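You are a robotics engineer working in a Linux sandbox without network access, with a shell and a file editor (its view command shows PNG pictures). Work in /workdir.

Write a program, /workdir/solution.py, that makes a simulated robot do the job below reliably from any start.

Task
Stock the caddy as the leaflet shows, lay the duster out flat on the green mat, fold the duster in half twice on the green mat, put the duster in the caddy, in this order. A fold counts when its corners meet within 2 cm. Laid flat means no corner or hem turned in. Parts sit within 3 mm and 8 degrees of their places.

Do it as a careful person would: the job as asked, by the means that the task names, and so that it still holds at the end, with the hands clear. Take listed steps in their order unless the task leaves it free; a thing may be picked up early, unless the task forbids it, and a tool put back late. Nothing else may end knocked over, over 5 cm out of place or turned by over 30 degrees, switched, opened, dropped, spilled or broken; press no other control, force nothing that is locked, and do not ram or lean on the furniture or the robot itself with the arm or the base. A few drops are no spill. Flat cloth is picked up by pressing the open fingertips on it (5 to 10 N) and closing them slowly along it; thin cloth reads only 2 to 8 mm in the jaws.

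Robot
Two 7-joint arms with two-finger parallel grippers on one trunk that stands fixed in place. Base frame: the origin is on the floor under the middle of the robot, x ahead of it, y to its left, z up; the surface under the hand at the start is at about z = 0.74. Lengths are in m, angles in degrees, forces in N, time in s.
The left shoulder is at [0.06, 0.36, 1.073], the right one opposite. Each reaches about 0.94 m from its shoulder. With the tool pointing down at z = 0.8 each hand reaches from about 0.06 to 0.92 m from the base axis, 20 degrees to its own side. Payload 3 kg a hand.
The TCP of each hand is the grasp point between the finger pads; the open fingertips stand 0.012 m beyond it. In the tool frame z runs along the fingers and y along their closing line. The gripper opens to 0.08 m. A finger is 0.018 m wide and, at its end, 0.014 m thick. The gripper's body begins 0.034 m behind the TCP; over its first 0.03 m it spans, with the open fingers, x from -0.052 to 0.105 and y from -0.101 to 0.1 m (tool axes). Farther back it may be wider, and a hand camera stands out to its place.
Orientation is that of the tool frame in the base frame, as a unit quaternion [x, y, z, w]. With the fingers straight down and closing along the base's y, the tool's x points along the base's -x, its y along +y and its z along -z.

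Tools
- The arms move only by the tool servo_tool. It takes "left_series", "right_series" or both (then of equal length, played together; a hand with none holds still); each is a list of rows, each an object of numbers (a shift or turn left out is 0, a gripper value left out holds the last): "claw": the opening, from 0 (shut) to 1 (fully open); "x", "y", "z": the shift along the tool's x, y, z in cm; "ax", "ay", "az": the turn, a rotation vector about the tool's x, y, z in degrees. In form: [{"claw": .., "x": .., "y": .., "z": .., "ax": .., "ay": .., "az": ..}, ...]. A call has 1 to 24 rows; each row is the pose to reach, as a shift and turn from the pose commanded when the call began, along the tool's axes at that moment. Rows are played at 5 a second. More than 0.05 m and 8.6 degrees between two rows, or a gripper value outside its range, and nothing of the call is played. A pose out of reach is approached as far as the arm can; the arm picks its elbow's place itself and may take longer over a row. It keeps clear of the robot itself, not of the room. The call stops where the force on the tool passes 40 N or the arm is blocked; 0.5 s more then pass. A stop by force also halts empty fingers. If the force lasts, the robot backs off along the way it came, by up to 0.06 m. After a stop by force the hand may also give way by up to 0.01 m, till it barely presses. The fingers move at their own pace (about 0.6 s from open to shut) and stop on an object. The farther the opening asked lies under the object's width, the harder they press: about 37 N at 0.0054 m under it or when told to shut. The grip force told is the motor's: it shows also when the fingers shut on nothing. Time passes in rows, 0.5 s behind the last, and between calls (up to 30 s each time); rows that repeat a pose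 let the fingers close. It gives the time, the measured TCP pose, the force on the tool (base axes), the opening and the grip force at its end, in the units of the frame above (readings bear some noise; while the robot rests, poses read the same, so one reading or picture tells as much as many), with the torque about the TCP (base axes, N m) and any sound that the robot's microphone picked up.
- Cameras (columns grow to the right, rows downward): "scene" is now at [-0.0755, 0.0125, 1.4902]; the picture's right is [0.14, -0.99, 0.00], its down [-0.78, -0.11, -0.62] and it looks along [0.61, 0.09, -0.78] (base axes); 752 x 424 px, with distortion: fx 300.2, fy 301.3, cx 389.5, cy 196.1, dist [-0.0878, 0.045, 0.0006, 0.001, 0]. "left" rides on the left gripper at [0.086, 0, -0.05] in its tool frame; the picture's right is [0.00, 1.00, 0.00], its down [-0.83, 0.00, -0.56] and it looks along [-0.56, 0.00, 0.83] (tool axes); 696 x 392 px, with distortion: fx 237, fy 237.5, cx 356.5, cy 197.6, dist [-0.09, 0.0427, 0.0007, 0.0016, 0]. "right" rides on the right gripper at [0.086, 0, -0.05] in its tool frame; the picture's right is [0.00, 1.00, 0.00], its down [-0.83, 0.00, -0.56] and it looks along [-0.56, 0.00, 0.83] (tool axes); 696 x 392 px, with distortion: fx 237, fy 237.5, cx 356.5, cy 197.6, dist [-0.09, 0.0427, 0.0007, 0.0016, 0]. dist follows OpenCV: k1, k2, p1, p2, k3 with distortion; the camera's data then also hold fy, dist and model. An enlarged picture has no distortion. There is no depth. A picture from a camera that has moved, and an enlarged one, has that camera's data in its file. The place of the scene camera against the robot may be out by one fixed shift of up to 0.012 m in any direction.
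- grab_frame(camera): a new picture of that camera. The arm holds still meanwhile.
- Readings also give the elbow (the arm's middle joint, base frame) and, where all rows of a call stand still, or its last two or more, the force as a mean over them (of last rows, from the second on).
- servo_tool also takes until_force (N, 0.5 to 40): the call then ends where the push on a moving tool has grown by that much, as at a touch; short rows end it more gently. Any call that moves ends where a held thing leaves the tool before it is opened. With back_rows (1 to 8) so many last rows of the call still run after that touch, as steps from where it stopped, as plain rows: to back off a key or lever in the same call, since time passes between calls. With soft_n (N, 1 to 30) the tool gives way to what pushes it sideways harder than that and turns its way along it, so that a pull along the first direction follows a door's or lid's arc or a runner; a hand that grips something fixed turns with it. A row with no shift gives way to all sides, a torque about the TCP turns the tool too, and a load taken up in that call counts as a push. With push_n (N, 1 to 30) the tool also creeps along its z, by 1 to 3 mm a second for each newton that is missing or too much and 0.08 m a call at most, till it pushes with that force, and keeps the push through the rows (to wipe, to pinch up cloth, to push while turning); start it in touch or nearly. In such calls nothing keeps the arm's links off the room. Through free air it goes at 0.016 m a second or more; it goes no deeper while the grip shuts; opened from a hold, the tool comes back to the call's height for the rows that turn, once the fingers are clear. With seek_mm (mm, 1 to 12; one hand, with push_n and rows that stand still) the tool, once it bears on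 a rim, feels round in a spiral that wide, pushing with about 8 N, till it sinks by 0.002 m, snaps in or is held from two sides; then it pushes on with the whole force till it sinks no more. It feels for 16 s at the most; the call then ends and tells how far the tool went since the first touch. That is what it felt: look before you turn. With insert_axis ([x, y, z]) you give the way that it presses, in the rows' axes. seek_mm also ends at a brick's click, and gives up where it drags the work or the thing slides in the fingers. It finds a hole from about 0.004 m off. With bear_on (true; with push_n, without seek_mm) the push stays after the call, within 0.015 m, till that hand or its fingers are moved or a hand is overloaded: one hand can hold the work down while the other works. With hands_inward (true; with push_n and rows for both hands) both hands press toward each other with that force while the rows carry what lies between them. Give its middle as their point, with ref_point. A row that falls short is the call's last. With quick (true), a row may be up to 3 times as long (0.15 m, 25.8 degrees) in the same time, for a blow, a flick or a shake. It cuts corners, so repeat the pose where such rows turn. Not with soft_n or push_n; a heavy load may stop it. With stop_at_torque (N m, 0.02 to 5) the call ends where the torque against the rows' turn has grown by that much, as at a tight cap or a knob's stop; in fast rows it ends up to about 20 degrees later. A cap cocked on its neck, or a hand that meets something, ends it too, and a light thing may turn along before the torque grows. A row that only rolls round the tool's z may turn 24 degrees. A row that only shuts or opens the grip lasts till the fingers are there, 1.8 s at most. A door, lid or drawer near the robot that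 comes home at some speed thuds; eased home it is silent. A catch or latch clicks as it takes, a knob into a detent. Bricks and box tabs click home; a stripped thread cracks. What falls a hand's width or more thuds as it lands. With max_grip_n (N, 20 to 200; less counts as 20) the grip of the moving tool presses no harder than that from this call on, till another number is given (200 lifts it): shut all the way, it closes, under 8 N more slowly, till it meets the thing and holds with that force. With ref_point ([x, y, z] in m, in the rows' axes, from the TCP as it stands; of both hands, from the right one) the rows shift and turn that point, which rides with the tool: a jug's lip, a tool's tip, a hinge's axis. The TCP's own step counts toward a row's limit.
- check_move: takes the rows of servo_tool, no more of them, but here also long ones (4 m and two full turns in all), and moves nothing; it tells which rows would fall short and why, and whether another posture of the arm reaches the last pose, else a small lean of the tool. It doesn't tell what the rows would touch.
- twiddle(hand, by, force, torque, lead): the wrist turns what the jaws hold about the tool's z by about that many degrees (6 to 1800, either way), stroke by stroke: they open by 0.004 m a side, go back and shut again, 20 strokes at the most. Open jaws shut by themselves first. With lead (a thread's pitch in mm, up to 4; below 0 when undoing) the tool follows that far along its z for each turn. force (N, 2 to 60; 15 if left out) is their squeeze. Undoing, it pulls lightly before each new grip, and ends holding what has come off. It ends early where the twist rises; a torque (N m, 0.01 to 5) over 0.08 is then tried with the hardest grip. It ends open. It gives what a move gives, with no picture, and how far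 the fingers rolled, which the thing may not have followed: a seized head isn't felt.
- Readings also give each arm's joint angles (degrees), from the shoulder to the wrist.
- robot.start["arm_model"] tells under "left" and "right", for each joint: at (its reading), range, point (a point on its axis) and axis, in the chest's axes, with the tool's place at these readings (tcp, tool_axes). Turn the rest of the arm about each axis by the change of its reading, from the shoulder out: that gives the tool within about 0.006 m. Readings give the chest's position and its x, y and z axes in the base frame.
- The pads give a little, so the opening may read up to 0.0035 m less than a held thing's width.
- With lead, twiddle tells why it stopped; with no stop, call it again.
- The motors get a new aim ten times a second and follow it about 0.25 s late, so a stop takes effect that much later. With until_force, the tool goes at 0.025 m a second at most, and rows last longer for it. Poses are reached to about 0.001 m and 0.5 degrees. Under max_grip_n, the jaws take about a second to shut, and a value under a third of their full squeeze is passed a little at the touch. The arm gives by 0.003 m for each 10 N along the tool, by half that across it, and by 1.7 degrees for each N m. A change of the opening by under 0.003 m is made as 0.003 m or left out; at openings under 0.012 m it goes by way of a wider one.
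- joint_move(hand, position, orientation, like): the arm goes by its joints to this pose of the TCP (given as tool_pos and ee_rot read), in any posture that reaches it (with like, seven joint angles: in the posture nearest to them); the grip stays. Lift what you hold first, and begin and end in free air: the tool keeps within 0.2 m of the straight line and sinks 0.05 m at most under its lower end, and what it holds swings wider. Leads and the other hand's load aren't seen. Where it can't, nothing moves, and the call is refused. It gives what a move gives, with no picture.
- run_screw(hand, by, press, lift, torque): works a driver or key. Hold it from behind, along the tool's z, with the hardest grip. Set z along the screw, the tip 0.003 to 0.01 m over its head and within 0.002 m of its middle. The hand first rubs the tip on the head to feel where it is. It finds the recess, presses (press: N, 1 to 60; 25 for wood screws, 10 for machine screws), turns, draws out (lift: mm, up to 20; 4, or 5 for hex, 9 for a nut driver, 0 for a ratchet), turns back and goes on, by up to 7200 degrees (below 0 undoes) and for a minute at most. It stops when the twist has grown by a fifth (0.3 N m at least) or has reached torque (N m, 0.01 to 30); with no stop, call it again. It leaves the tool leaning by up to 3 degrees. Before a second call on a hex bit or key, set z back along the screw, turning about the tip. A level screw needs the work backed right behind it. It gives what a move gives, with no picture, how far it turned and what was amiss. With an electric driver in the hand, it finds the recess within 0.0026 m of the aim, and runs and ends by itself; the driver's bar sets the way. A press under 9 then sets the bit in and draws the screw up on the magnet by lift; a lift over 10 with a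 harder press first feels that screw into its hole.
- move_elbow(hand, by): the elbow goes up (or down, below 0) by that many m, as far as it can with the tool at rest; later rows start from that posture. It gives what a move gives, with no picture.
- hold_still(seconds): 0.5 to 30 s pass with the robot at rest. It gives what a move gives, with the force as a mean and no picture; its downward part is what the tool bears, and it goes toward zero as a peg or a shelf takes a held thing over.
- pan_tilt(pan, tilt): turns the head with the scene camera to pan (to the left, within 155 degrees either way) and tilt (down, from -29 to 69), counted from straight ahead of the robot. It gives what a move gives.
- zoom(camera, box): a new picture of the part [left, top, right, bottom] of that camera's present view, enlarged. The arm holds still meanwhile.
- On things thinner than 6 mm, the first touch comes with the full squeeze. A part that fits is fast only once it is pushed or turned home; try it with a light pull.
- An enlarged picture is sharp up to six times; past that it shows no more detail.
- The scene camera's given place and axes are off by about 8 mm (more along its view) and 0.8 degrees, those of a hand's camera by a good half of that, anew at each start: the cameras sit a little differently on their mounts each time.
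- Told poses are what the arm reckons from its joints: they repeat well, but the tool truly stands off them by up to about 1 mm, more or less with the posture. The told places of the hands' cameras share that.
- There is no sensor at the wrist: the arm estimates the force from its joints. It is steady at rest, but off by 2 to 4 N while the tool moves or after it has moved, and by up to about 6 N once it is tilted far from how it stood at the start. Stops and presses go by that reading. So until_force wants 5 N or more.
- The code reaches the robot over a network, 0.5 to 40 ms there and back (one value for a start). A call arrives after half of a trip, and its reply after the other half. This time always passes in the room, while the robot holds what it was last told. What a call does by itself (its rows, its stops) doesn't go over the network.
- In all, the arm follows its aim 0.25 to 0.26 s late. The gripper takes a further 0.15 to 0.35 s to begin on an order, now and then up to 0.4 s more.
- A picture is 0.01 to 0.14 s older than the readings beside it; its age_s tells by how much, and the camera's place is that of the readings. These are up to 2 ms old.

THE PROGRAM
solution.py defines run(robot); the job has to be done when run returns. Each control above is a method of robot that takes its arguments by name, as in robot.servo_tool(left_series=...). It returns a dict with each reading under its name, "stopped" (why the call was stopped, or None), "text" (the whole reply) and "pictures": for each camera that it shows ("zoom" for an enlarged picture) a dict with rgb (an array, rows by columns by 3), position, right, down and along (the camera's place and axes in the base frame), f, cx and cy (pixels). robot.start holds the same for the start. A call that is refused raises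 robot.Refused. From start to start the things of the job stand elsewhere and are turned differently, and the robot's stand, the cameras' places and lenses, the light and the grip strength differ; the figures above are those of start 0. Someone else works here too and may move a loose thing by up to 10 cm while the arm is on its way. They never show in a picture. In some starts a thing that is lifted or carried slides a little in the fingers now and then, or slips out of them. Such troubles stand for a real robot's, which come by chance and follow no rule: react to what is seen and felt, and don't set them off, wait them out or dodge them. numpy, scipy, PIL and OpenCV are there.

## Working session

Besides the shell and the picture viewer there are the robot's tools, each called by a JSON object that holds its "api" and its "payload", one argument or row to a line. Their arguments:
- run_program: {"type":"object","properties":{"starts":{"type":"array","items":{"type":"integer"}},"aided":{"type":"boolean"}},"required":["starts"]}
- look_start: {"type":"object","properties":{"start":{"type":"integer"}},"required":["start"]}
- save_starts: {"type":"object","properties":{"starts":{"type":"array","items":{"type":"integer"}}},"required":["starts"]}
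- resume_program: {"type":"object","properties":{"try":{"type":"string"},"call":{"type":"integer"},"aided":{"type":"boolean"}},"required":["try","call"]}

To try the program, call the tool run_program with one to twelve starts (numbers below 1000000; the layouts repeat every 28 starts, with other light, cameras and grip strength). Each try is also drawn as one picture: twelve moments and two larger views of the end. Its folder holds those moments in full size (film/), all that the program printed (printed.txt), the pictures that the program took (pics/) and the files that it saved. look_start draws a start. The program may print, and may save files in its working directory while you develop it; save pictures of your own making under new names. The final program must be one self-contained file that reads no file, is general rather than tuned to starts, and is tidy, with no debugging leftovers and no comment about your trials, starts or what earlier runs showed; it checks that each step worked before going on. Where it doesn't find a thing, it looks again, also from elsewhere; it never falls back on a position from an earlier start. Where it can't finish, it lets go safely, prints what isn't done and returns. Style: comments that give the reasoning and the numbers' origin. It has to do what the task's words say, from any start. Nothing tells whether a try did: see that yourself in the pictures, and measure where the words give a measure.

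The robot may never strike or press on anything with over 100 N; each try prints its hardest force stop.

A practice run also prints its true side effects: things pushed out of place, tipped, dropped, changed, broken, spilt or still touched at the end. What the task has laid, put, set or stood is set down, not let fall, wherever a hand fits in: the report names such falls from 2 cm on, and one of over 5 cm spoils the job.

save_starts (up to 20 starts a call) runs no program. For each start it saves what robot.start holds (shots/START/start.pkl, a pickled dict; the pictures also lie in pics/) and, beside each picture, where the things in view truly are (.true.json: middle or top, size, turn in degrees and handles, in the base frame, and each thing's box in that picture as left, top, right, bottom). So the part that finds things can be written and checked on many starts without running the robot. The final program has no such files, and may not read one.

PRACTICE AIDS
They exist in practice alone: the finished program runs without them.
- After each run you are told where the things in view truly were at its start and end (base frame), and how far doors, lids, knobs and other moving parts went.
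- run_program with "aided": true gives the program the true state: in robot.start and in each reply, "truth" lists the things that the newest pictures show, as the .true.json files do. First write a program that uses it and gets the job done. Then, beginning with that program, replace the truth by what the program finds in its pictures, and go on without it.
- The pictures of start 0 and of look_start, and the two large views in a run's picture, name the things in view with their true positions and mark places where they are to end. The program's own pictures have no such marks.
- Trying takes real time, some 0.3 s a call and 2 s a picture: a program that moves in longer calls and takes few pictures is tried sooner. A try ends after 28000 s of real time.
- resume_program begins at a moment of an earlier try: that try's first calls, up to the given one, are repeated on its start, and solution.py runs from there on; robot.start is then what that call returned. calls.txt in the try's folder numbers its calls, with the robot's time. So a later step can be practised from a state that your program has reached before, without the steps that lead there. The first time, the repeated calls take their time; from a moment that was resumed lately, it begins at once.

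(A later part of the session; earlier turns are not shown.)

```bash
cd /workdir && cat src/55_stock.py dev/dbg.py dev/s4.py dev/offline.py
```

```text
# ------------------------------------------------------------------------ stocking the caddy

class Stocking:
    """Puts the parts in their holes one after the other, and keeps track of where they all are."""

    FIELD = np.array([0.04, 0.37]), np.array([0.24, 0.19])   # middle and half size of the caddy's part of the table
    SURE = 0.3                                               # the least score of find_part that is believed
    CARRY = 0.1                                              # m/s: slow enough for a part that slips to land on its foot

    def __init__(self, rig, hand):
        self.rig, self.hand = rig, hand
        self.caddy, self.places, self.seated, self.views = None, {}, [], []

    def run(self):
        self.survey()
        for _ in range(30):
            if not self.empty():
                return
            part = self.empty()[0]
            if part.name not in self.places:
                self.search(part)
            placed = self.approach(self.places[part.name])
            if placed is None:
                done = False
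            elif not placed.upright():
                done = self.stand_up(placed)
            elif placed.sunk > 0.01 and length(placed.foot[:2] - self.caddy.hole(part)[:2]) < 0.004:
                done = self.check_seat(part)
            else:
                done = self.take(placed) and self.insert(part) and self.check_seat(part)
            if not done:
                self.survey()
        raise Unfinished("the %s won't go into its hole" % self.empty()[0].name)

    # What is where.

    def empty(self):
        return [part for part in PARTS if part not in self.seated]

    def note(self, placed):
        self.places[placed.part.name] = placed
        self.rig.solids.update(placed.solids())

    def forget(self, part):
        self.places.pop(part.name, None)
        for i in range(len(part.sections)):
            self.rig.solids.pop((part.name, i), None)

    def others(self, part):
        return [placed for placed in self.places.values() if placed.part != part]

    def set_caddy(self, caddy):
        self.caddy = caddy
        self.rig.solids.update(caddy.solids())
        for part in self.seated:
            self.note(Placed(part, at(caddy.hole(part), FELT), spin(caddy.turn), RIM - FELT))

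    def look_over(self, middle, half):
        """Wide and enlarged views of a field from three sides, since parts hide each other."""
        wide, enlarged = [], []
        corners = [at(middle + half * [x, y], z) for x in (-1, 1) for y in (-1, 1) for z in (0, 0.09)]
        for side in (-90, 180, 90):
            wide.append(look_from(self.rig, [self.hand], at(middle, 0.02), 0.42, side + np.arange(-30, 31, 15), (0, 10), FULL_OPENING))
            enlarged.append(self.rig.zoom(wide[-1], corners))
        return wide, enlarged

    def best_place(self, part, views, middle, half):
        """Upright if it is plainly seen so; else upright or fallen, whichever fits better."""
        placed = find_part(part, views, self.caddy, middle, half, self.others(part))
        if placed.score < 0.6:
            fallen = find_part(part, views, self.caddy, middle, half, self.others(part), fallen=True)
            placed = fallen if fallen.score > 1.15 * placed.score else placed
        return placed if placed.score > self.SURE else None

    def survey(self):
        rig = self.rig
        wide, self.views = self.look_over(self.FIELD[0], self.FIELD[1] - 0.03)
        rig.solids["leaflet"] = leaflet_in(wide) or rig.solids["leaflet"]
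        self.set_caddy(locate_caddy(rig, self.hand, wide, self.empty()))
        for part in self.empty():
            self.forget(part)
        for part in self.empty():
            placed = self.best_place(part, self.views, *self.FIELD)
            if placed:
                self.note(placed)
        rig.solids.pop("unseen", None)

    def search(self, part):
        """Look for a part that the survey has missed: again, and then wherever it may have rolled."""
        for middle in ([-0.08, 0.4], [0.16, 0.38], [0, 0.02], [0, 0.62], [0.28, 0.05]):
            middle, half = np.array(middle), np.array([0.2, 0.18])
            self.views = self.look_over(middle, half - 0.03)[1]
            placed = self.best_place(part, self.views, middle, half)
            if placed:
                return self.note(placed)
        raise Unfinished("the %s can't be found" % part.name)

    # Taking a part.

    @staticmethod
    def gape(part, room=0.007):
        return 2 * (girth(part) + room)

    def plan(self, placed):
        """The tool's axes for taking an upright part and for putting it in, with a posture for each."""
        rig, part, best = self.rig, placed.part, None
        own = [(part.name, i) for i in range(len(part.sections))]
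        grip, seat = placed.point(part.grip), at(self.caddy.hole(part), FELT + part.grip)
        takes = heading(placed.axes[:, 0]) + np.arange(0, 360, 90 if part.square else 15)
        # The camera goes on the side of the empty holes, from where it sees into the hole.
        puts = self.caddy.turn + np.arange(-180, 1, 90 if part.square else 15)
        for lean in (0, -10, 10, -18, 18):
            take, q_take = rig.weigh(self.hand, [[(grip + rise * UP, downward(side, lean)) for rise in (0.07, 0.015, 0)] for side in takes],
                                     self.gape(part), own + list(self.caddy.solids()))
            put, q_put = rig.weigh(self.hand, [[(seat + rise * UP, downward(side, lean)) for rise in (0.05, 0.015, 0)] for side in puts],
                                   self.gape(part, 0.004), own + list(self.caddy.solids()))
            cost = take[:, None] + put + 0.2 * np.abs(q_take[:, None, 0, 6] - q_put[:, 0, 6]) + 0.04 * abs(lean)
            cost += 20 * ((take[:, None] > 10) + (put > 10))
            i, j = np.unravel_index(np.argmin(cost), cost.shape)
            if best is None or cost[i, j] < best[0]:
                best = cost[i, j], (downward(takes[i], lean), q_take[i, 0]), (downward(puts[j], lean), q_put[j, 0])
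        return best[1:]

    def approach(self, placed):
        """Measure the part from just above it. It may have been moved meanwhile, and so may its
        neighbours; then the hand goes on to where it is now. None if it isn't to be seen there."""
        rig, part = self.rig, placed.part
        for _ in range(4):
            if placed.upright():
                (R, posture), _ = self.grips = self.plan(placed)
                rig.travel(self.hand, (placed.point(stature(part)) - 0.05 * R[:, 2], R), posture, opening=self.gape(part))
                view = rig.look(self.hand)
            else:
                view = look_from(rig, [self.hand], placed.point(stature(part) / 2), 0.2, opening=FULL_OPENING)
            seen = self.best_place(part, [rig.zoom(view, placed.hull(0.02))], placed.point(stature(part) / 2)[:2], np.full(2, 0.03))
            if seen is None or seen.score < 0.45 or seen.upright() != placed.upright():
                seen = self.best_place(part, [view], placed.foot[:2], np.full(2, 0.12))
            if seen is None:
                return None
            self.note(seen)
            settled = length(seen.foot - placed.foot) < 0.008 and seen.upright() == placed.upright()
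            for neighbour in self.empty()[1:]:
                near = find_part(neighbour, [view], self.caddy, seen.foot[:2], np.full(2, 0.07), self.others(neighbour))
                known = self.places.get(neighbour.name)
                if near.score > 0.55 and (known is None or length(near.foot - known.foot) > 0.012):
                    self.note(near)
                    settled = False
            placed = seen
            if settled:
                return placed
        return None

    def holds(self, part):
        """The pads give by up to 3.5 mm, and the thinnest place that is gripped is a cap."""
        return 2 * part.sections[-1][2] - 0.0045 < self.rig.opening(self.hand) < 2 * girth(part) + 0.003

    def grasp(self, placed, pose):
        """Close the fingers on the part at this pose, lift it clear of the caddy and keep hold of it."""
        rig, hand, part = self.rig, self.hand, placed.part
        above = at(pose[0], max(pose[0][2] + 0.03, placed.hull()[:, 2].max() + TIP + 0.012))
        if rig.glide({hand: [(above, pose[1])]}, 0.15, self.gape(part)) or rig.glide({hand: [pose]}, 0.025, ease=1, until_force=12):
            return self.let_go(part)
        rig.set_opening([hand], 0, 6)
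        if not self.holds(part):
            return self.let_go(part)
        self.forget(part)
        p, R = rig.pose(hand)
        # The fingers centre the part between them.
        self.held = Placed(part, placed.foot + R[:, 1] * (R[:, 1] @ (p - placed.foot)), placed.axes).moved((p, R), (np.zeros(3), np.eye(3)))
        rig.loads[hand] = self.held.hull()
        rig.glide({hand: [(p + (max(placed.sunk, 0) + 0.03) * UP, R)]}, self.CARRY)
        return self.holds(part) or self.let_go(part)

    def take(self, placed):
        R = self.grips[0][0]
        if placed.part.square:
            R = spin(wrap(heading(placed.axes[:, 0]) - heading(R[:, 0]), 90)) @ R
        return self.grasp(placed, (placed.point(placed.part.grip), R))

    def let_go(self, part, room=0.004):
        """Open a little, so as not to touch the neighbours, and rise. Always False."""
        rig, hand = self.rig, self.hand
        rig.set_opening([hand], max(self.gape(part, room), rig.opening(hand)), 5)
        rig.loads[hand] = np.zeros((0, 3))
        p, R = rig.pose(hand)
        rig.glide({hand: [(at(p, max(p[2] + 0.02, 0.14)), R)]}, 0.15)
        return False

    # Putting it in.

    def in_hand(self):
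        return self.held.moved((np.zeros(3), np.eye(3)), self.rig.pose(self.hand))

    def tool_for(self, foot):
        """The tool's pose at which the held part stands upright with its foot there."""
        held, (p, R) = self.in_hand(), self.rig.pose(self.hand)
        turn = Rotation.align_vectors([UP], [held.axes[:, 2]])[0].as_matrix()
        if held.part.square:
            turn = spin(wrap(self.caddy.turn - heading(turn @ held.axes[:, 0]), 90)) @ turn
        return foot + turn @ (p - held.foot), turn @ R

    def measure(self, part, doubt):
        """Find the held part and its hole in one picture, so that the camera's errors cancel."""
        rig, hand = self.rig, self.hand
        expected, hole = self.in_hand(), self.caddy.hole(part)
        wide = rig.look(hand)
        view = rig.zoom(wide, np.r_[expected.hull(0.01), hole + 0.04 * level_grid([0, 0], 1, 0, 1).reshape(-1, 3)])
        opening, view.opening = view.opening, FULL_OPENING   # the part hides the fingers, not they the part
        held = find_in_hand(expected, view, rig.pose(hand)[1], doubt)
        self.held = held.moved(rig.pose(hand), (np.zeros(3), np.eye(3)))
        rig.loads[hand], view.opening = self.held.hull(), opening
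        caddy = refine_caddy(self.caddy, view, self.empty(), lambda points: held.covers(view, points))
        if caddy:
            self.set_caddy(caddy)
        return caddy is not None

    def insert(self, part):
        rig, hand = self.rig, self.hand
        for _ in range(3):
            R, posture = self.grips[1]
            rig.travel(hand, (self.caddy.hole(part) + 0.022 * UP - R @ self.held.foot, R), posture, speed=self.CARRY)
            if not self.holds(part):
                return self.let_go(part)
            if self.measure(part, 0.002):
                break
            # The caddy isn't where it stood: find it again, and plan anew for that place.
            self.set_caddy(locate_caddy(rig, hand, [], self.empty()))
            self.grips = self.grips[0], self.replan(part)
        # Errors lie mostly along the camera's line of sight, so later tries are staggered that way.
        for k, nudge in enumerate((0, 0, 0.0012, -0.0012, 0.0024, -0.0024)):
            rig.glide({hand: [self.tool_for(self.caddy.hole(part) + 0.007 * UP)]}, 0.05)
            if not self.holds(part):
                return self.let_go(part)
            self.measure(part, 0.001)
            foot = self.caddy.hole(part) + nudge * at(unit(rig.pose(hand)[1][:2, 0]), 0)
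            rig.glide({hand: [self.tool_for(foot + 0.003 * UP)]}, 0.05, ease=1, rest=1)
            rig.glide({hand: [self.tool_for(at(foot, FELT - 0.003))]}, 0.012, ease=1, until_force=6)
            if not self.holds(part):
                return self.let_go(part)
            depth = RIM - self.in_hand().foot[2]
            if depth > 0.019:
                self.let_go(part)
                return True
            if depth < 0.005:
                # It stands on the rim, which tells how high its foot is in the hand.
                self.held.foot += rig.pose(hand)[1].T @ (0.7 * depth * UP)
            p, R = rig.pose(hand)
            rig.glide({hand: [(p + (depth + 0.004) * UP, R)]}, 0.05)
        self.put_down(part)
        return False

    def replan(self, part):
        """The tool's axes and posture for putting the held part into its hole, at the lean it has."""
        lean = math.degrees(math.asin(self.held.axes[0, 2]))
        turns = [downward(side, lean) for side in self.caddy.turn + np.arange(-180, 1, 90 if part.square else 15)]
        seat = at(self.caddy.hole(part), FELT + part.grip)
        cost, q = self.rig.weigh(self.hand, [[(seat + rise * UP, R) for rise in (0.05, 0)] for R in turns], self.gape(part, 0.004),
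                                 list(self.caddy.solids()))
        return turns[np.argmin(cost)], q[np.argmin(cost), 0]

    def check_seat(self, part):
        """See that the part stands in its hole, all the way down."""
        rig = self.rig
        expected = Placed(part, at(self.caddy.hole(part), FELT), spin(self.caddy.turn), RIM - FELT)
        view = rig.zoom(rig.look(self.hand), expected.hull(0.01))
        fitted = fit_part(expected, [view], np.diag([0.002, 0.002, 0.002, 0, 0, 0])[:3])
        if fitted.score < 0.5 or length(fitted.foot - expected.foot) > 0.005:
            return False
        self.seated.append(part)
        self.set_caddy(self.caddy)
        return True

    # A part that has fallen over or is held badly is stood on the mat, and taken anew from there.

    def put_down(self, part):
        rig, hand = self.rig, self.hand
        foot = np.array([-0.05, 0.08, MAT_TOP])
        p, R = self.tool_for(foot)
        rig.travel(hand, (p + 0.03 * UP, R), speed=self.CARRY)
        self.set_on_foot(part, foot)

    def set_on_foot(self, part, foot):
        """Lower the held part till it touches, open, and draw the fingers back along themselves."""
        rig, hand = self.rig, self.hand
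        if not self.holds(part):
            return self.let_go(part)
        rig.glide({hand: [self.tool_for(foot + 0.012 * UP)]}, 0.05)
        rig.glide({hand: [self.tool_for(foot - 0.008 * UP)]}, 0.012, ease=1, until_force=5)
        self.note(Placed(part, at(self.in_hand().foot, foot[2]), spin(heading(rig.pose(hand)[1][:, 1]))))
        rig.set_opening([hand], self.gape(part, 0.015), 5)
        rig.loads[hand] = np.zeros((0, 3))
        p, R = rig.pose(hand)
        back = p - 0.05 * R[:, 2]
        rig.glide({hand: [(back, R), (at(back, 0.18), R), (at(back, 0.2), downward(heading(R[:, 1]) + 90))]}, 0.15)
        return True

    def stand_up(self, placed):
        """Take a fallen part from above with the camera at its top end, and tip the hand up by a
        quarter turn, till it points nearly level and the part is upright."""
        rig, hand, part = self.rig, self.hand, placed.part
        own = [(part.name, i) for i in range(len(part.sections))]
        side, floor = heading(placed.axes[:, 2]), placed.foot[2] - girth(part)
        options = [(height, lean) for height in (0.8, 0.65, 0.95) for lean in (-15, -22, -8)]
        poses = []
        for height, lean in options:
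            p, R = placed.point(height * part.sections[0][1]), downward(side, lean)
            poses.append((at(p, max(p[2], floor + 0.0165)), R))
        cost, q = rig.weigh(hand, [[(p + 0.06 * UP, R), (p, R)] for p, R in poses], self.gape(part, 0.005), own)
        best = np.argmin(cost + 0.2 * np.arange(len(cost)))
        (height, lean), pose = options[best], poses[best]
        rig.travel(hand, (pose[0] + 0.06 * UP, pose[1]), q[best, 0], opening=self.gape(part))
        if not self.grasp(placed, pose):
            return False
        spots = list(itertools.product((-0.09, 0, 0.09), (0.08, -0.02), range(0, 360, 20)))
        paths = [[(np.array([x, y, 0.13]), downward(side, lean + turn)) for turn in (0, 30, 60, 90)]
                 + [(np.array([x, y, MAT_TOP + height * part.sections[0][1]]), downward(side, lean + 90))] for x, y, side in spots]
        cost, q = rig.weigh(hand, paths, self.gape(part, 0.015))
        arm = rig.arms[hand]
        cost += 300 * np.maximum(0, 0.015 - (arm.balls(q[:, -1])[:, 8:, 2] - arm.RADII[8:]).min(1))
        best = np.argmin(cost + rig.effort(hand, q[:, 0]))
        rig.travel(hand, paths[best][0], q[best, 0], speed=self.CARRY)
        if self.holds(part):
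            rig.glide({hand: paths[best][1:-1]}, self.CARRY)
        return self.set_on_foot(part, at(spots[best], MAT_TOP))

# ======================================================================= development only
import pickle, time
np.set_printoptions(precision=4, suppress=True, linewidth=200)
LOG = open("log.txt", "w", buffering=1)
T0 = time.time()
def log(*a): print(*a, file=LOG)
_call = Rig.call
def call(self, name, **k):
    r = _call(self, name, **k)
    self.n = getattr(self, "n", 0) + 1
    if r.get("truth"): self.truth = r["truth"]
    if r.get("stopped") or "short" in r.get("text", ""):
        log("   call", self.n, name, "stopped:", str(r.get("stopped"))[:75], "" if r.get("stopped") else r["text"][:200])
    return r
Rig.call = call
VIEWS = []
_view = Rig.view
def view(self, camera, picture):
    v = _view(self, camera, picture)
    VIEWS.append(dict(camera=camera, picture=picture, origin=self.origin.copy(), axes=self.axes.copy(), mounts=dict(self.mounts), grey=self.greys[camera],
                      truth=getattr(self, "truth", None), last={k: x for k, x in self.last.items() if k not in ("pictures", "truth", "text")}, tag=getattr(self, "tag", "")))
    return v
Rig.view = view
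def dump(): pickle.dump(VIEWS, open("views.pkl", "wb"))
def thing(rig, n):
    for t in getattr(rig, "truth", None) or []:
        if t["name"] == n: return t
def T(rig, p): return (np.array(p) - rig.origin) @ rig.axes
def corners(rig): return T(rig, thing(rig, "duster")["own_corners"])
def gaps(rig, tag):
    t = thing(rig, "duster")
    if t is None: return log(tag, "no truth")
    K = corners(rig); log(tag, "open", t["lies_open"], "top %.3f" % (t["top_z"] - .74), (K * 1000).round().astype(int).tolist(), "gaps", [int(1000 * length(K[i] - K[j])) for i in range(4) for j in range(i)])
def state(rig, h, tag=""):
    L = rig.last; log(tag, "t", L["t"], "real %.0f" % (time.time() - T0), h, rig.pose(h)[0], "F", rig.force(h).round(1), "w", L[h + "_width"], "g", L[h + "_grip_force"], "q", L[h + "_joint angles"])
def resumed(robot, start):
    s0 = pickle.load(open("/workdir/shots/%d/start.pkl" % (start % 28), "rb"))
    if "arm_model" not in robot.start:
        r = robot.hold_still(seconds=0.5)
        class Wrap:
            def __getattr__(s, n): return getattr(robot, n)
        w = Wrap(); w.start = dict(r, arm_model=s0["arm_model"], pictures=s0["pictures"]); return w
    return robot
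TRUTH = {}
NAMES = [p.name for p in PARTS]
_c2 = Rig.call
def call2(self, name, **k):
    r = _c2(self, name, **k)
    for t in r.get("truth") or []:
        if t["name"] in NAMES + ["duster"]: TRUTH[t["name"]] = t
        if t["name"] == "caddy" and "top" in t: TRUTH["caddy"] = t
    return r
Rig.call = call2
def tinfo(rig, placed):
    t = TRUTH.get(placed.part.name)
    return "" if t is None else "err %s tilt %s" % (((placed.point(stature(placed.part) / 2) - T(rig, t["centre"])) * 1000).round(1), t.get("tilt"))
def show(r, rig): return "%s score %.2f up %s %s" % ((r.foot * 1000).round(), r.score, r.upright(), tinfo(rig, r)) if isinstance(r, Placed) else r
def traced(name):
    f = getattr(Stocking, name)
    def g(self, *a, **k):
        rig = self.rig; who = getattr(a[0], "part", a[0]).name if a and name != "look_over" else ""
        if name != "best_place": rig.tag = name + " " + who
        r = f(self, *a, **k); extra = ""
        if name == "measure":
            h = self.in_hand(); p = rig.pose(self.hand)[0]; t = TRUTH.get(who); c = TRUTH.get("caddy")
            extra = "foot-hole %s tilt %.1f grip %.1f %s" % (((h.foot - self.caddy.hole(h.part)) * 1000).round(1), np.degrees(np.arccos(min(1, h.axes[2, 2]))), 1000 * (p[2] - h.foot[2] - h.part.grip), tinfo(rig, h))
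        log("%6.1f" % rig.last["t"], name, who, "->", show(r, rig), extra); return r
    setattr(Stocking, name, g)
for n in "survey search best_place approach grasp measure insert check_seat stand_up put_down".split(): traced(n)
_fih = find_in_hand
def find_in_hand(e, v, R, d):
    r = _fih(e, v, R, d); log("        in hand score %.2f moved" % r.score, ((r.foot - e.foot) * 1000).round(1), "turned %.1f" % angle_between(r.axes, e.axes)); return r
def prepare(rig, robot):
    for t in robot.start.get("truth") or []:
        if t["name"] in NAMES: TRUTH[t["name"]] = t
    find_table(rig)
    hand = min(HANDS, key=lambda h: length(rig.arms[h].shoulder[:2] - [0.05, 0.33]))
    rig.park(other(hand))
    calibrate(rig, hand, True); log("fine", rig.origin, heading(rig.axes[:, 0]), rig.mounts[hand], thing(rig, "green mat"))
    return hand
def run(robot):
    rig = Rig(robot)
    try:
        s = Stocking(rig, prepare(rig, robot)); s.run()
    except Unfinished as e: log("UNFINISHED", e); print(e)
    finally:
        dump(); log("real %.0f" % (time.time() - T0))
import sys,pickle,os; sys.path[:0]=['/workdir','/workdir/dev']
os.chdir('/tmp'); import solution as S; os.chdir('/workdir')
import numpy as np, cv2
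from solution import *
def truth_frame(n):
    import json,glob
    for f in glob.glob('/workdir/shots/%d/pics/*.true.json'%(n%28)):
        for t in json.load(open(f))['things']:
            if t['name']=='green mat': return np.array(t['top'])-[0,0,0.002], spin(t['yaw']-90)
def load(run): return pickle.load(open('/workdir/runs/%s/views.pkl'%run,'rb'))
def mkview(d,frame=None,mount=None,grey=None):
    o,A=frame or (d['origin'],d['axes']); p=d['picture']
    pos=A.T@(p['position']-o); ax=A.T@np.stack([p[k] for k in('right','down','along')],1)
    if d['camera'] in HANDS:
        m=d['mounts'][d['camera']] if mount is None else mount
        pos,ax=pos+ax@m[:3],ax@Rotation.from_rotvec(m[3:]).as_matrix()
    return View(d['camera'],p,pos,ax,np.array(grey if grey is not None else d.get('grey',[135.,142,145])),d['last'].get(d['camera']+'_width',0))
def bgr(v): return np.ascontiguousarray(np.clip(v.rgb if hasattr(v,'rgb') else v,0,255).astype(np.uint8)[:,:,::-1])
def dots(im,v,P,col=(0,0,255),r=1,k=1):
    for u in v.pixels(np.reshape(P,(-1,3)))[0]:
        if abs(u).max()<5000: cv2.circle(im,(int((u[0]+.5)*k*16-8),int((u[1]+.5)*k*16-8)),r*16,col,-1,cv2.LINE_AA,4)
def sheet(ims,cols,path='/workdir/view/m.png'):
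    h=max(i.shape[0] for i in ims); w=max(i.shape[1] for i in ims); rows=-(-len(ims)//cols); out=np.zeros((h*rows,w*cols,3),np.uint8)
    for k,i in enumerate(ims): out[k//cols*h:k//cols*h+i.shape[0],k%cols*w:k%cols*w+i.shape[1]]=i
    cv2.imwrite(path,out)
def label(im,t): cv2.putText(im,str(t),(3,14),0,0.45,(0,0,0),3); cv2.putText(im,str(t),(3,14),0,0.45,(0,255,255),1); return im
```

```bash
cd /workdir && cat dev/xlib.py && for i in 5 6 7 8 9; do echo "#### e$i"; cat dev/e$i.py; done; ls runs/015_start0 runs/015_start0/pics | head -40; cat layouts.txt | head -40
```

```text
import numpy as np, cv2, pickle, time, math
from scipy.spatial.transform import Rotation as Rot, Slerp
np.set_printoptions(precision=4, suppress=True, linewidth=200)
DOWN=np.diag([-1.,1.,-1.])
def rz(d): return Rot.from_euler('z',d,degrees=True).as_matrix()
def rax(ax,d):
    ax=np.array(ax,float); return Rot.from_rotvec(ax/np.linalg.norm(ax)*np.radians(d)).as_matrix()
def down(yaw): return rz(yaw)@DOWN
class Bot:
    def __init__(s,robot):
        s.r=robot; s.last=robot.start; s.truth=robot.start.get('truth'); s.t0=time.time()
        if 'left_tool_pos' not in s.last: s.call('hold_still',seconds=0.5)
    def call(s,name,**k):
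        r=getattr(s.r,name)(**k)
        if 'left_tool_pos' in r: s.last=r
        if r.get('truth'): s.truth=r['truth']
        if r.get('stopped'): print('   stopped:',name,r['stopped'])
        return r
    def pose(s,h): return np.array(s.last[h+'_tool_pos']), Rot.from_quat(s.last[h+'_ee_rot']).as_matrix()
    def thing(s,n):
        for t in s.truth or []:
            if t['name']==n: return t
    def state(s,h,tag=''):
        L=s.last; print(tag,'t',L['t'],'real %.0f'%(time.time()-s.t0),h,L[h+'_tool_pos'],'F',L[h+'_ft_force'],'w',L[h+'_width'],'g',L[h+'_grip_force'],'q',L[h+'_joint angles'])
    def play(s,tracks,**k):
        """tracks: hand -> list of (p,R,claw)"""
        n=max(len(v) for v in tracks.values())
        for i in range(0,n,24):
            a={}
            for h,tr in tracks.items():
                tr=tr+[tr[-1]]*(n-len(tr))
                p0,R0=s.pose(h); rows=[]
                for p,R,c in tr[i:i+24]:
                    d=R0.T@(np.array(p)-p0)*100; v=np.degrees(Rot.from_matrix(R0.T@R).as_rotvec())
                    row=dict(x=float(d[0]),y=float(d[1]),z=float(d[2]),ax=float(v[0]),ay=float(v[1]),az=float(v[2]))
                    if c is not None: row['claw']=float(c)
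                    rows.append(row)
                a[h+'_series']=rows
            r=s.call('servo_tool',**a,**k)
            if r.get('stopped'): break
        return r
    def go(s,step=0.045,turn=8.0,opts={},**ways):
        """ways: hand -> list of (p,R or None,claw) waypoints, equal in number"""
        cur={h:s.pose(h) for h in ways}; tr={h:[] for h in ways}
        for j in range(len(next(iter(ways.values())))):
            n=1; tg={}
            for h,w in ways.items():
                p,R,c=(list(w[j])+[None,None])[:3]
                p=cur[h][0] if p is None else np.array(p,float); R=cur[h][1] if R is None else R
                tg[h]=(p,R,c)
                n=max(n,math.ceil(np.linalg.norm(p-cur[h][0])/step),math.ceil(np.degrees(Rot.from_matrix(cur[h][1].T@R).magnitude())/turn))
            for h,(p,R,c) in tg.items():
                p0,R0=cur[h]; v=Rot.from_matrix(R0.T@R).as_rotvec()
                for i in range(1,n+1): tr[h].append((p0+(p-p0)*i/n,R0@Rot.from_rotvec(v*i/n).as_matrix(),c))
                cur[h]=(p,R)
        return s.play(tr,**opts)
    def pic(s,c): return s.call('grab_frame',camera=c)['pictures'][c]
    def zoom_at(s,c,pic,P,half):
        d=np.array(P)-pic['position']; z=d@pic['along']; x,y=d@pic['right']/z,d@pic['down']/z
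        k=1+pic['dist'][0]*(x*x+y*y)+pic['dist'][1]*(x*x+y*y)**2
        u,v=pic['cx']+pic['f']*x*k,pic['cy']+pic['f']*y*k; h=half*pic['f']/z
        H,W=pic['rgb'].shape[:2]
        return s.call('zoom',camera=c,box=[float(max(0,u-h)),float(max(0,v-h)),float(min(W,u+h)),float(min(H,v+h))])['pictures']['zoom']
    def duster(s,tag=''):
        t=s.thing('duster')
        print(tag,'duster',t and {k:v for k,v in t.items() if k not in('name','box')})
        return t
    def pinch(s,h,force=7,n=8,w0=None):
        w0=s.last[h+'_width']/0.08 if w0 is None else w0
        s.call('servo_tool',**{h+'_series':[dict(z=0.5*i) for i in range(1,7)]},until_force=5); s.state(h,'touch')
        r=s.call('servo_tool',**{h+'_series':[dict(claw=w0)]*2+[dict(claw=w0*(1-i/n)) for i in range(1,n+1)]+[dict(claw=0)]*3},push_n=force); s.state(h,'pinch')
        return r
def proj(p,P):
    d=np.atleast_2d(P)-p['position']; z=d@p['along']; x,y=d@p['right']/z,d@p['down']/z
    k1,k2,p1,p2,_=p.get('dist',[0]*5); r2=x*x+y*y; k=1+k1*r2+k2*r2*r2
    return np.c_[p['cx']+p['f']*(x*k+2*p1*x*y+p2*(r2+2*x*x)), p['cy']+p.get('fy',p['f'])*(y*k+p1*(r2+2*y*y)+2*p2*x*y)]
def rect(p,c,half=0.22,z=0.743,res=0.001):
    n=int(2*half/res); g=(np.arange(n)-(n-1)/2)*res
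    X,Y=np.meshgrid(c[0]-g,c[1]-g,indexing='ij')
    uv=proj(p,np.c_[X.ravel(),Y.ravel(),np.full(n*n,z)]).astype(np.float32).reshape(n,n,2)
    return cv2.remap(p['rgb'],uv[...,0],uv[...,1],cv2.INTER_LINEAR),X,Y
def outline(p,c,name=None):
    im,X,Y=rect(p,c); f=cv2.GaussianBlur(im.astype(np.float32),(0,0),1)
    m=((f[...,0]>1.45*f[...,1])&(f[...,0]>2*f[...,2])&(f[...,0]>90)).astype(np.uint8)
    m=cv2.morphologyEx(m,cv2.MORPH_OPEN,np.ones((3,3)))
    C=max(cv2.findContours(m,cv2.RETR_EXTERNAL,cv2.CHAIN_APPROX_NONE)[0],key=cv2.contourArea)[:,0]
    if name: cv2.imwrite(name,im[:,:,::-1])
    return np.c_[X[C[:,1],C[:,0]],Y[C[:,1],C[:,0]]]
def topview(b,h,c=(0.437,0.017),yaw=0,H=0.36):
    R=rz(yaw)@rax([0,1,0],24)@DOWN
    cam=np.array([c[0],c[1],0.742+H]); p=cam-R@np.array([0.086,0,-0.05])
    b.go(**{h:[(p,R,1.0)]}); return b.pic(h)
def unit(v): return np.array(v,float)/np.linalg.norm(v)
def cam_to(d):
    """tool down, tool x (camera side) along d"""
    return down(np.degrees(np.arctan2(-d[1],-d[0])))
def P3(p,z): return np.array([p[0],p[1],z])
def pinch2(b,hands,w0,force=7,n=6):
    b.call('servo_tool',**{h+'_series':[dict(claw=w0)]*3+[dict(claw=w0*(1-i/n)) for i in range(1,n+1)]+[dict(claw=0)]*2 for h in hands},push_n=force)
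    for h in hands: b.state(h,'pinch')
class Kin:
    def __init__(s,start,h):
        m=start['arm_model'][h]; c=np.array(start['chest position'])
        s.at=np.radians(m['at']); s.lim=np.radians(m['range']); s.pt=np.array(m['point'])+c
        s.ax=np.array(m['axis']); s.ax/=np.linalg.norm(s.ax,axis=1)[:,None]
        s.tcp=np.array(m['tcp'])+c; s.R0=Rot.from_matrix(np.array(m['tool_axes']).T).as_matrix()
        s.K=np.array([np.cross(np.eye(3),a) for a in s.ax])
    def fk(s,q):
        q=np.atleast_2d(q); n=len(q); R=np.tile(np.eye(3),(n,1,1)); t=np.zeros((n,3)); P=np.zeros((n,7,3)); A=np.zeros((n,7,3))
        for i in range(7):
            P[:,i]=R@s.pt[i]+t; A[:,i]=R@s.ax[i]; d=(q[:,i]-s.at[i])[:,None,None]
            R=R@(np.eye(3)+np.sin(d)*s.K[i]+(1-np.cos(d))*(s.K[i]@s.K[i])); t=P[:,i]-R@s.pt[i]
        return R@s.tcp+t,R@s.R0,P,A
    def ik(s,p,R,q,it=60):
        q=np.array(q,float); mid=s.lim.mean(1); half=(s.lim[:,1]-s.lim[:,0])/2
        for k in range(it):
            pp,RR,P,A=s.fk(q)
            e=np.c_[p-pp,0.3*Rot.from_matrix(R@RR.transpose(0,2,1)).as_rotvec()]
            J=np.concatenate([np.cross(A,pp[:,None]-P),0.3*A],2).transpose(0,2,1)
            u=(q-mid)/half; g=-(0.5*u**7+0.15*u*np.array([0,0,1,0,1,0,0]))*(k<it-15)
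            free=np.ones_like(q)
            for _ in range(2):
                Jf=J*free[:,None]; g=g*free
                dq=(Jf.transpose(0,2,1)@np.linalg.solve(Jf@Jf.transpose(0,2,1)+2e-4*np.eye(6),e[...,None]-Jf@g[...,None]))[...,0]+g
                free=free*~((np.abs(q-mid)>half-0.031)&(dq*u>0))
            dq/=np.maximum(1,np.abs(dq).max(1)/0.35)[:,None]
            q=np.clip(q+dq,s.lim[:,0]+0.03,s.lim[:,1]-0.03)
        return q,np.linalg.norm(e,axis=1)
    def best(s,p,R):
        seeds=np.radians([[a,10,b,120,c,50,d] for a in(-50,0,50) for b,c in((0,0),(50,30),(-50,-30)) for d in(-150,-45,60)])
        q,e=s.ik(np.array(p),R,seeds); u=(q-s.lim.mean(1))/((s.lim[:,1]-s.lim[:,0])/2)
        cost=(u**8).sum(1)/16+0.075*(u[:,2]**2+u[:,4]**2)+100*e
        i=np.argmin(cost); return np.degrees(q[i]),e[i]
def jump(b,h,p,R):
    if not hasattr(b,'kin'):
        st=b.r.start if 'arm_model' in b.r.start else pickle.load(open('/workdir/shots/0/start.pkl','rb'))
        b.kin={k:Kin(st,k) for k in('left','right')}
    q,e=b.kin[h].best(p,R)
    b.call('joint_move',hand=h,position=[float(x) for x in p],orientation=[float(x) for x in Rot.from_matrix(R).as_quat()],like=[float(x) for x in q])
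    print('jump',h,q.round(),'%.4f'%e,b.last[h+'_joint angles'])
def pinch1(b,h,w0,force=6,n=6):
    b.call('servo_tool',**{h+'_series':[dict(claw=w0)]*3+[dict(claw=w0*(1-i/n)) for i in range(1,n+1)]+[dict(claw=0)]*2},push_n=force)
    b.state(h,'pinch')
def corners(b): return np.array(b.thing('duster')['own_corners'])
def glide(b,speed=0.15,turn=35,hold=0,opts={},**ways):
    """eased path through waypoints (p,R)"""
    W={}
    for h,w in ways.items():
        L=[b.pose(h)]
        for x in w: L.append((L[-1][0] if x[0] is None else np.array(x[0],float), L[-1][1] if x[1] is None else x[1]))
        W[h]=L
    m=len(L)
    d=[max(max(np.linalg.norm(L[j+1][0]-L[j][0])/speed,np.degrees(Rot.from_matrix(L[j][1].T@L[j+1][1]).magnitude())/turn,1e-3) for L in W.values()) for j in range(m-1)]
    T=np.r_[0,np.cumsum(d)]; n=int(np.ceil(T[-1]*5))+3
    v=np.minimum(1,np.minimum(np.arange(1,n+1),np.arange(n,0,-1))/4); s=np.minimum(np.cumsum(v)/v.sum()*T[-1],T[-1])
    tr={}
    for h,L in W.items():
        P=np.array([x[0] for x in L]); Rs=Slerp(T,Rot.from_matrix([x[1] for x in L]))(s).as_matrix()
        tr[h]=[(np.array([np.interp(t,T,P[:,k]) for k in range(3)]),R,None) for t,R in zip(s,Rs)]
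        tr[h]+=[tr[h][-1]]*hold
    return b.play(tr,**opts)
def pinch3(b,h,w0,inward,force=5,n=5):
    """inner finger stays put: the tool slides inward while it closes"""
    p,R=b.pose(h); s=np.sign(R[:2,1]@inward)
    rows=[dict(claw=w0)]*3+[dict(claw=w0*(1-i/n),y=float(s*w0*4*(i-1)/n)) for i in range(1,n+1)]+[dict(claw=0,y=float(s*w0*4))]*2
    b.call('servo_tool',**{h+'_series':rows},push_n=force); b.state(h,'pinch')
def quad(O):
    P=cv2.convexHull((O*1000).astype(np.float32))
    r=cv2.boxPoints(cv2.minAreaRect(P))/1000; c=r.mean(0)
    return np.array([O[np.argmax(O@(unit(r[i]-r[i-1])+unit(r[i]-r[(i+1)%4])))] for i in range(4)])
def gaps(b,tag):
    K=corners(b); print(tag,'open',b.thing('duster')['lies_open'],'top',b.thing('duster')['top_z'],K.tolist(),'gaps',[int(1000*np.linalg.norm(K[i]-K[j])) for i in range(4) for j in range(i)])
def pinch4(b,h,w0,force=7,n=6,pre=2,post=3):
    r=b.call('servo_tool',**{h+'_series':[dict(claw=w0)]*pre+[dict(claw=w0*(1-i/n)) for i in range(1,n+1)]+[dict(claw=0)]*post},push_n=force)
    b.state(h,'pinch'); return r
def trial(b,h,edge,inw,camdir,off,tilt,w0,force,tag):
    R=rax(np.cross([0,0,1],P3(inw,0)),-tilt)@cam_to(camdir) if tilt else cam_to(camdir)
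    g=edge+inw*off; dz=abs(np.sin(np.radians(tilt)))*(w0*0.04+0.014)
    b.go(**{h:[(P3(g,0.82),R,w0)]}); b.go(**{h:[(P3(g,0.758+dz),None)]},step=0.03)
    print(tag,'z axis',R[:,2]); b.pic(h)
    pinch4(b,h,w0,force); P=b.pic(h)
    p,_=b.pose(h); b.go(**{h:[(p+P3(inw*0.008,0.035),None)]},step=0.015); P=b.pic(h); b.state(h,'lift'); b.zoom_at(h,P,b.pose(h)[0]-[0,0,0.01],0.05); gaps(b,tag)
    b.go(**{h:[(p+[0,0,0.002],None),(None,None,0.5),(None,None,0.5),(None,None,0.5),(p+[0,0,0.06],None)]},step=0.02)
#### e5
def run(robot):
    b=Bot(robot); h='right'; p0,R0=b.pose(h); b.state(h,'start')
    def st(tag):
        L=b.last; print(tag,L[h+'_tool_pos'],L[h+'_ee_rot'],'F',L[h+'_ft_force'],'M',L[h+'_moment'],'w',L[h+'_width'],'g',L[h+'_grip_force'])
    for i in range(4):
        b.call('servo_tool',right_series=[dict(z=0.1)]*3); st('down 1mm')
    for w in (0.42,0.34,0.26,0.18,0.1,0):
        b.call('servo_tool',right_series=[dict(claw=w)]*3); st('close')
    b.pic('right')
    b.call('servo_tool',right_series=[dict(z=-0.5)]*3); st('up'); b.duster()
#### e6
def run(robot):
    b=Bot(robot); c=(0.437,0.017)
    b.pic('right'); K=corners(b)[:,:2]; print(K)
    src={'left':K[0],'right':K[1]}; dst={'left':K[3],'right':K[2]}
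    e=unit(src['left']-src['right']); inw=np.array([-e[1],e[0]]); sg={'left':1,'right':-1}
    w0=0.4; hold=0.020
    g={h:src[h]-sg[h]*e*0.016+unit(dst[h]-src[h])*(hold-w0*0.04) for h in src}
    b.go(**{h:[(P3(g[h],0.86),cam_to(sg[h]*e),w0)] for h in src})
    b.go(**{h:[(P3(g[h],0.757),None)] for h in src},step=0.03)
    for h in src: pinch3(b,h,w0,inw)
    b.pic('left'); b.pic('right'); b.duster()
    g={h:b.pose(h)[0][:2] for h in src}
    t={h:dst[h]-sg[h]*e*0.016-unit(dst[h]-src[h])*hold for h in src}
    prof=[(0.06,0.775),(0.3,0.815),(0.5,0.825),(0.7,0.81),(0.94,0.772),(1,0.759)]
    glide(b,speed=0.10,**{h:[(P3(g[h]+(t[h]-g[h])*s,z),None) for s,z in prof] for h in src}); b.pic('left'); b.pic('right'); b.duster()
    b.go(**{h:[(None,None,0.55)]*4 for h in src}); b.pic('left'); b.pic('right'); b.duster()
    glide(b,speed=0.08,**{h:[(P3(t[h]+inw*0.035,0.76),None),(P3(t[h]+inw*0.04,0.80),None),(P3(t[h],0.88),None)] for h in src})
    b.go(left=[([0.42,0.35,1.0],None)],right=[([0.4,-0.1,0.95],None)])
    P=topview(b,'right'); b.zoom_at('right',P,[0.37,0.0,0.742],0.14); b.duster(); b.state('right')
    K=corners(b); print('gaps',K[0]-K[3],K[1]-K[2])
#### e7
def run(robot):
    b=Bot(robot); c=(0.437,0.017); h='right'
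    P=b.pic('right'); K=corners(b)[:,:2]; Q=quad(outline(P,c)); print(Q)
    Q=Q[np.argsort(Q[:,1])]; Lq=Q[2:][np.argsort(Q[2:,0])]; Rq=Q[:2][np.argsort(Q[:2,0])]
    off=K[3]-Lq[0]; print('offset',off); Lq+=off; Rq+=off
    src=Lq.mean(0); dst=Rq.mean(0); inw=unit(dst-src); e=unit(Lq[0]-Lq[1])
    w0=0.4; hold=0.020
    g=src+inw*(hold-w0*0.04)
    b.go(right=[(P3(g,0.86),cam_to(e),w0)]); b.go(right=[(P3(g,0.758),None)],step=0.03); b.pic(h)
    pinch3(b,h,w0,inw); b.pic(h); gaps(b,'pinched')
    g=b.pose(h)[0][:2]; t=dst-inw*hold
    prof=[(0.06,0.775),(0.3,0.815),(0.5,0.825)]
    glide(b,speed=0.10,right=[(P3(g+(t-g)*s,z),None) for s,z in prof]); b.pic(h); gaps(b,'mid')
    prof=[(0.7,0.815),(0.94,0.778),(1,0.762)]
    glide(b,speed=0.10,right=[(P3(g+(t-g)*s,z),None) for s,z in prof]); b.pic(h); gaps(b,'down')
    b.go(right=[(None,None,0.55)]*4); b.pic(h); gaps(b,'open')
    glide(b,speed=0.08,right=[(P3(t+inw*0.035,0.763),None),(P3(t+inw*0.04,0.80),None),(P3(t,0.88),None)])
    P=topview(b,'right'); b.zoom_at('right',P,[0.37,0.0,0.742],0.14); gaps(b,'end')
#### e8
def run(robot):
    b=Bot(robot); h='right'
    for i in range(3):
        b.pic(h); gaps(b,'t%.1f'%b.last['t']); b.call('hold_still',seconds=1)
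    K=corners(b)
    b.go(right=[(P3(K[1][:2]+[0.03,0.0],0.80),cam_to([-1,-0.3]),1)])
    for i in range(3):
        P=b.pic(h); gaps(b,'t%.1f'%b.last['t']); b.zoom_at(h,P,corners(b)[1],0.035); b.call('hold_still',seconds=1)
    b.go(right=[(P3(K[1][:2]+[0.0,0.03],0.78),cam_to([0,-1]),1)])
    P=b.pic(h); gaps(b,'t%.1f'%b.last['t']); b.zoom_at(h,P,corners(b)[1],0.035)
#### e9
def run(robot):
    b=Bot(robot); c=(0.437,0.017); h='right'
    P=b.pic('right'); K=corners(b)[:,:2]; Q=quad(outline(P,c))
    Q=Q[np.argsort(Q[:,1])]; Lq=Q[2:][np.argsort(Q[2:,0])]; Rq=Q[:2][np.argsort(Q[:2,0])]
    off=K[3]-Lq[0]; Lq+=off; Rq+=off
    inw=unit(Rq[0]-Lq[0]); e=unit(Lq[0]-Lq[1]); side=-e
    d=unit(inw+side); d2=unit(side-inw); s=0.011; w0=0.6
    g=Lq[0]+d*s; R0=cam_to(-d); R1=rz(-45)@R0; R2=rz(-90)@R0
    b.go(right=[(P3(g,0.82),R0,w0)]); b.go(right=[(P3(g,0.757),None)],step=0.03); b.pic(h)
    pinch4(b,h,w0,6); b.go(right=[(None,None,0)]*2); b.state(h); P=b.pic(h); gaps(b,'pinched')
    t=K[2]+d2*(s+0.006)
    def at(f,z,o=0): return P3(g+(t-g)*f+side*o,z)
    glide(b,speed=0.10,right=[(at(0.06,0.775),R0),(at(0.3,0.83),rz(-25)@R0),(at(0.5,0.85),R1)]); b.pic(h); S=b.pic('scene'); b.zoom_at('scene',S,[0.36,0.02,0.78],0.14); gaps(b,'mid')
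    glide(b,speed=0.10,right=[(at(0.7,0.835),rz(-65)@R0),(at(0.94,0.78),R2),(at(1,0.761),R2)]); b.pic(h); gaps(b,'down')
    b.go(right=[(None,None,0.5)]*4); b.pic(h); gaps(b,'open')
    b.go(right=[(P3(t,0.82),None)]); b.pic(h); gaps(b,'up')
    P=topview(b,'right'); b.zoom_at('right',P,[0.37,-0.03,0.742],0.12); gaps(b,'end')
runs/015_start0:
calls.txt
film
film.png
pics
printed.txt
solution.py

runs/015_start0/pics:
104_right.json
104_right.png
105_right.json
105_right.png
112_left.json
112_left.png
113_right.json
113_right.png
115_left.json
115_left.png
116_right.json
116_right.png
118_left.json
118_left.png
120_right.json
120_right.png
125_right.json
125_right.png
126_zoom.json
126_zoom.png
0 L [0.1335, 0.7729, 0.9862] R [0.5745, -0.0313, 0.9893] [8.0, 51.7] 300.2 237.0 237.0 (424, 752, 3) (392, 696, 3)
     brass slide {'centre': [0.368, 0.49, 0.77], 'size': [0.024, 0.024, 0.06], 'yaw': 4.0}
     caddy {'top': [0.422, 0.323, 0.746], 'size': [0.194, 0.19], 'yaw': 90.0}
     duster {'centre': [0.69, -0.06, 0.756], 'top_z': 0.801, 'own_corners': [[0.599, -0.012, 0.75], [0.599, -0.071, 0.744], [0.789, -0.057, 0.741], [0.726, 0.032, 0.745]], 'lies_open': 0.31}
     fret oil bottle {'centre': [0.646, 0.491, 0.777], 'size': [0.026, 0.026, 0.074], 'yaw': -171.0}
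     graphite tube {'centre': [0.495, 0.454, 0.767], 'size': [0.015, 0.015, 0.054], 'yaw': -4.0}
     green mat {'top': [0.437, 0.017, 0.742], 'size': [0.34, 0.32], 'yaw': 90.0}
     guitar polish bottle {'centre': [0.616, 0.416, 0.785], 'size': [0.032, 0.032, 0.09], 'yaw': 46.0}
     soundhole humidifier {'centre': [0.541, 0.492, 0.777], 'size': [0.021, 0.021, 0.074], 'yaw': 73.0}
     string wax stick {'centre': [0.29, 0.421, 0.774], 'size': [0.018, 0.018, 0.068], 'yaw': -73.0}
1 L [0.3809, 0.4359, 1.005] R [0.5629, 0.0179, 1.038] [18.8, 54.3] 330.7 237.0 237.0 (424, 752, 3) (392, 696, 3)
     brass slide {'centre': [0.287, 0.4, 0.77], 'size': [0.024, 0.024, 0.06], 'yaw': -102.0}
     caddy {'centre': [0.447, 0.323, 0.755], 'size': [0.21, 0.256, 0.03], 'yaw': -90.0}
     duster {'centre': [0.75, -0.026, 0.756], 'top_z': 0.801, 'own_corners': [[0.706, 0.028, 0.741], [0.672, -0.032, 0.746], [0.851, -0.085, 0.741], [0.789, 0.06, 0.743]], 'lies_open': 0.31}
     fret oil bottle {'centre': [0.529, 0.477, 0.777], 'size': [0.026, 0.026, 0.074], 'yaw': -50.0}
     graphite tube {'centre': [0.34, 0.468, 0.767], 'size': [0.015, 0.015, 0.054], 'yaw': 81.0}
     green mat {'top': [0.437, 0.017, 0.742], 'size': [0.34, 0.32], 'yaw': 90.0}
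     guitar polish bottle {'centre': [0.617, 0.39, 0.785], 'size': [0.032, 0.032, 0.09], 'yaw': 44.0}
     pole piece {'centre': [0.547, 0.71, 0.76], 'size': [0.01, 0.01, 0.024], 'yaw': -90.0}
     soundhole humidifier {'centre': [0.582, 0.494, 0.777], 'size': [0.021, 0.021, 0.074], 'yaw': -107.0}
     string wax stick {'centre': [0.43, 0.481, 0.774], 'size': [0.018, 0.018, 0.068], 'yaw': 30.0}
2 L [0.4178, 0.5265, 1.0139] R [0.4792, 0.077, 1.0467] [37.2, 57.8] 397.8 237.0 237.0 (424, 752, 3) (392, 696, 3)
     brass slide {'centre': [0.341, 0.575, 0.77], 'size': [0.024, 0.024, 0.06], 'yaw': 46.0}
     caddy {'centre': [0.447, 0.423, 0.755], 'size': [0.21, 0.256, 0.03], 'yaw': -90.0}
     duster {'centre': [0.748, 0.074, 0.76], 'top_z': 0.802, 'own_corners': [[0.673, 0.127, 0.741], [0.677, 0.07, 0.744], [0.845, 0.007, 0.741], [0.813, 0.14, 0.743]], 'lies_open': 0.29}
     fret oil bottle {'centre': [0.555, 0.57, 0.777], 'size': [0.026, 0.026, 0.074], 'yaw': -100.0}
     graphite tube {'centre': [0.292, 0.54, 0.767], 'size': [0.015, 0.015, 0.054], 'yaw': -44.0}
     green mat {'top': [0.437, 0.117, 0.742], 'size': [0.34, 0.32], 'yaw': 90.0}
     guitar polish bottle {'centre': [0.491, 0.599, 0.785], 'size': [0.032, 0.032, 0.09], 'yaw': -91.0}
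     pole piece {'centre': [0.547, 0.777, 0.76], 'size': [0.01, 0.01, 0.024], 'yaw': -90.0}
     soundhole humidifier {'centre': [0.656, 0.535, 0.777], 'size': [0.021, 0.021, 0.074], 'yaw': -101.0}
     string wax stick {'centre': [0.615, 0.42, 0.774], 'size': [0.018, 0.018, 0.068], 'yaw': 86.0}
3 L [0.3381, 0.4534, 1.052] R [0.6045, 0.033, 1.0027] [25.6, 53.3] 309.1 237.0 237.0 (424, 752, 3) (392, 696, 3)
     brass slide {'centre': [0.293, 0.61, 0.77], 'size': [0.024, 0.024, 0.06], 'yaw': -137.0}
     caddy {'centre': [0.447, 0.423, 0.755], 'size': [0.21, 0.256, 0.03], 'yaw': -90.0}
     duster {'centre': [0.708, 0.075, 0.754], 'top_z': 0.79, 'own_corners': [[0.655, 0.1, 0.741], [0.63, 0.028, 0.741], [0.818, 0.053, 0.741], [0.767, 0.169, 0.743]], 'lies_open': 0.32}
     fret oil bottle {'centre': [0.657, 0.544, 0.777], 'size': [0.026, 0.026, 0.074], 'yaw': 169.0}
     graphite tube {'centre': [0.574, 0.564, 0.767], 'size': [0.015, 0.015, 0.054], 'yaw': 92.0}
     green mat {'top': [0.437, 0.117, 0.742], 'size': [0.34, 0.32], 'yaw': 90.0}
     guitar polish bottle {'centre': [0.628, 0.478, 0.785], 'size': [0.032, 0.032, 0.09], 'yaw': -66.0}
```

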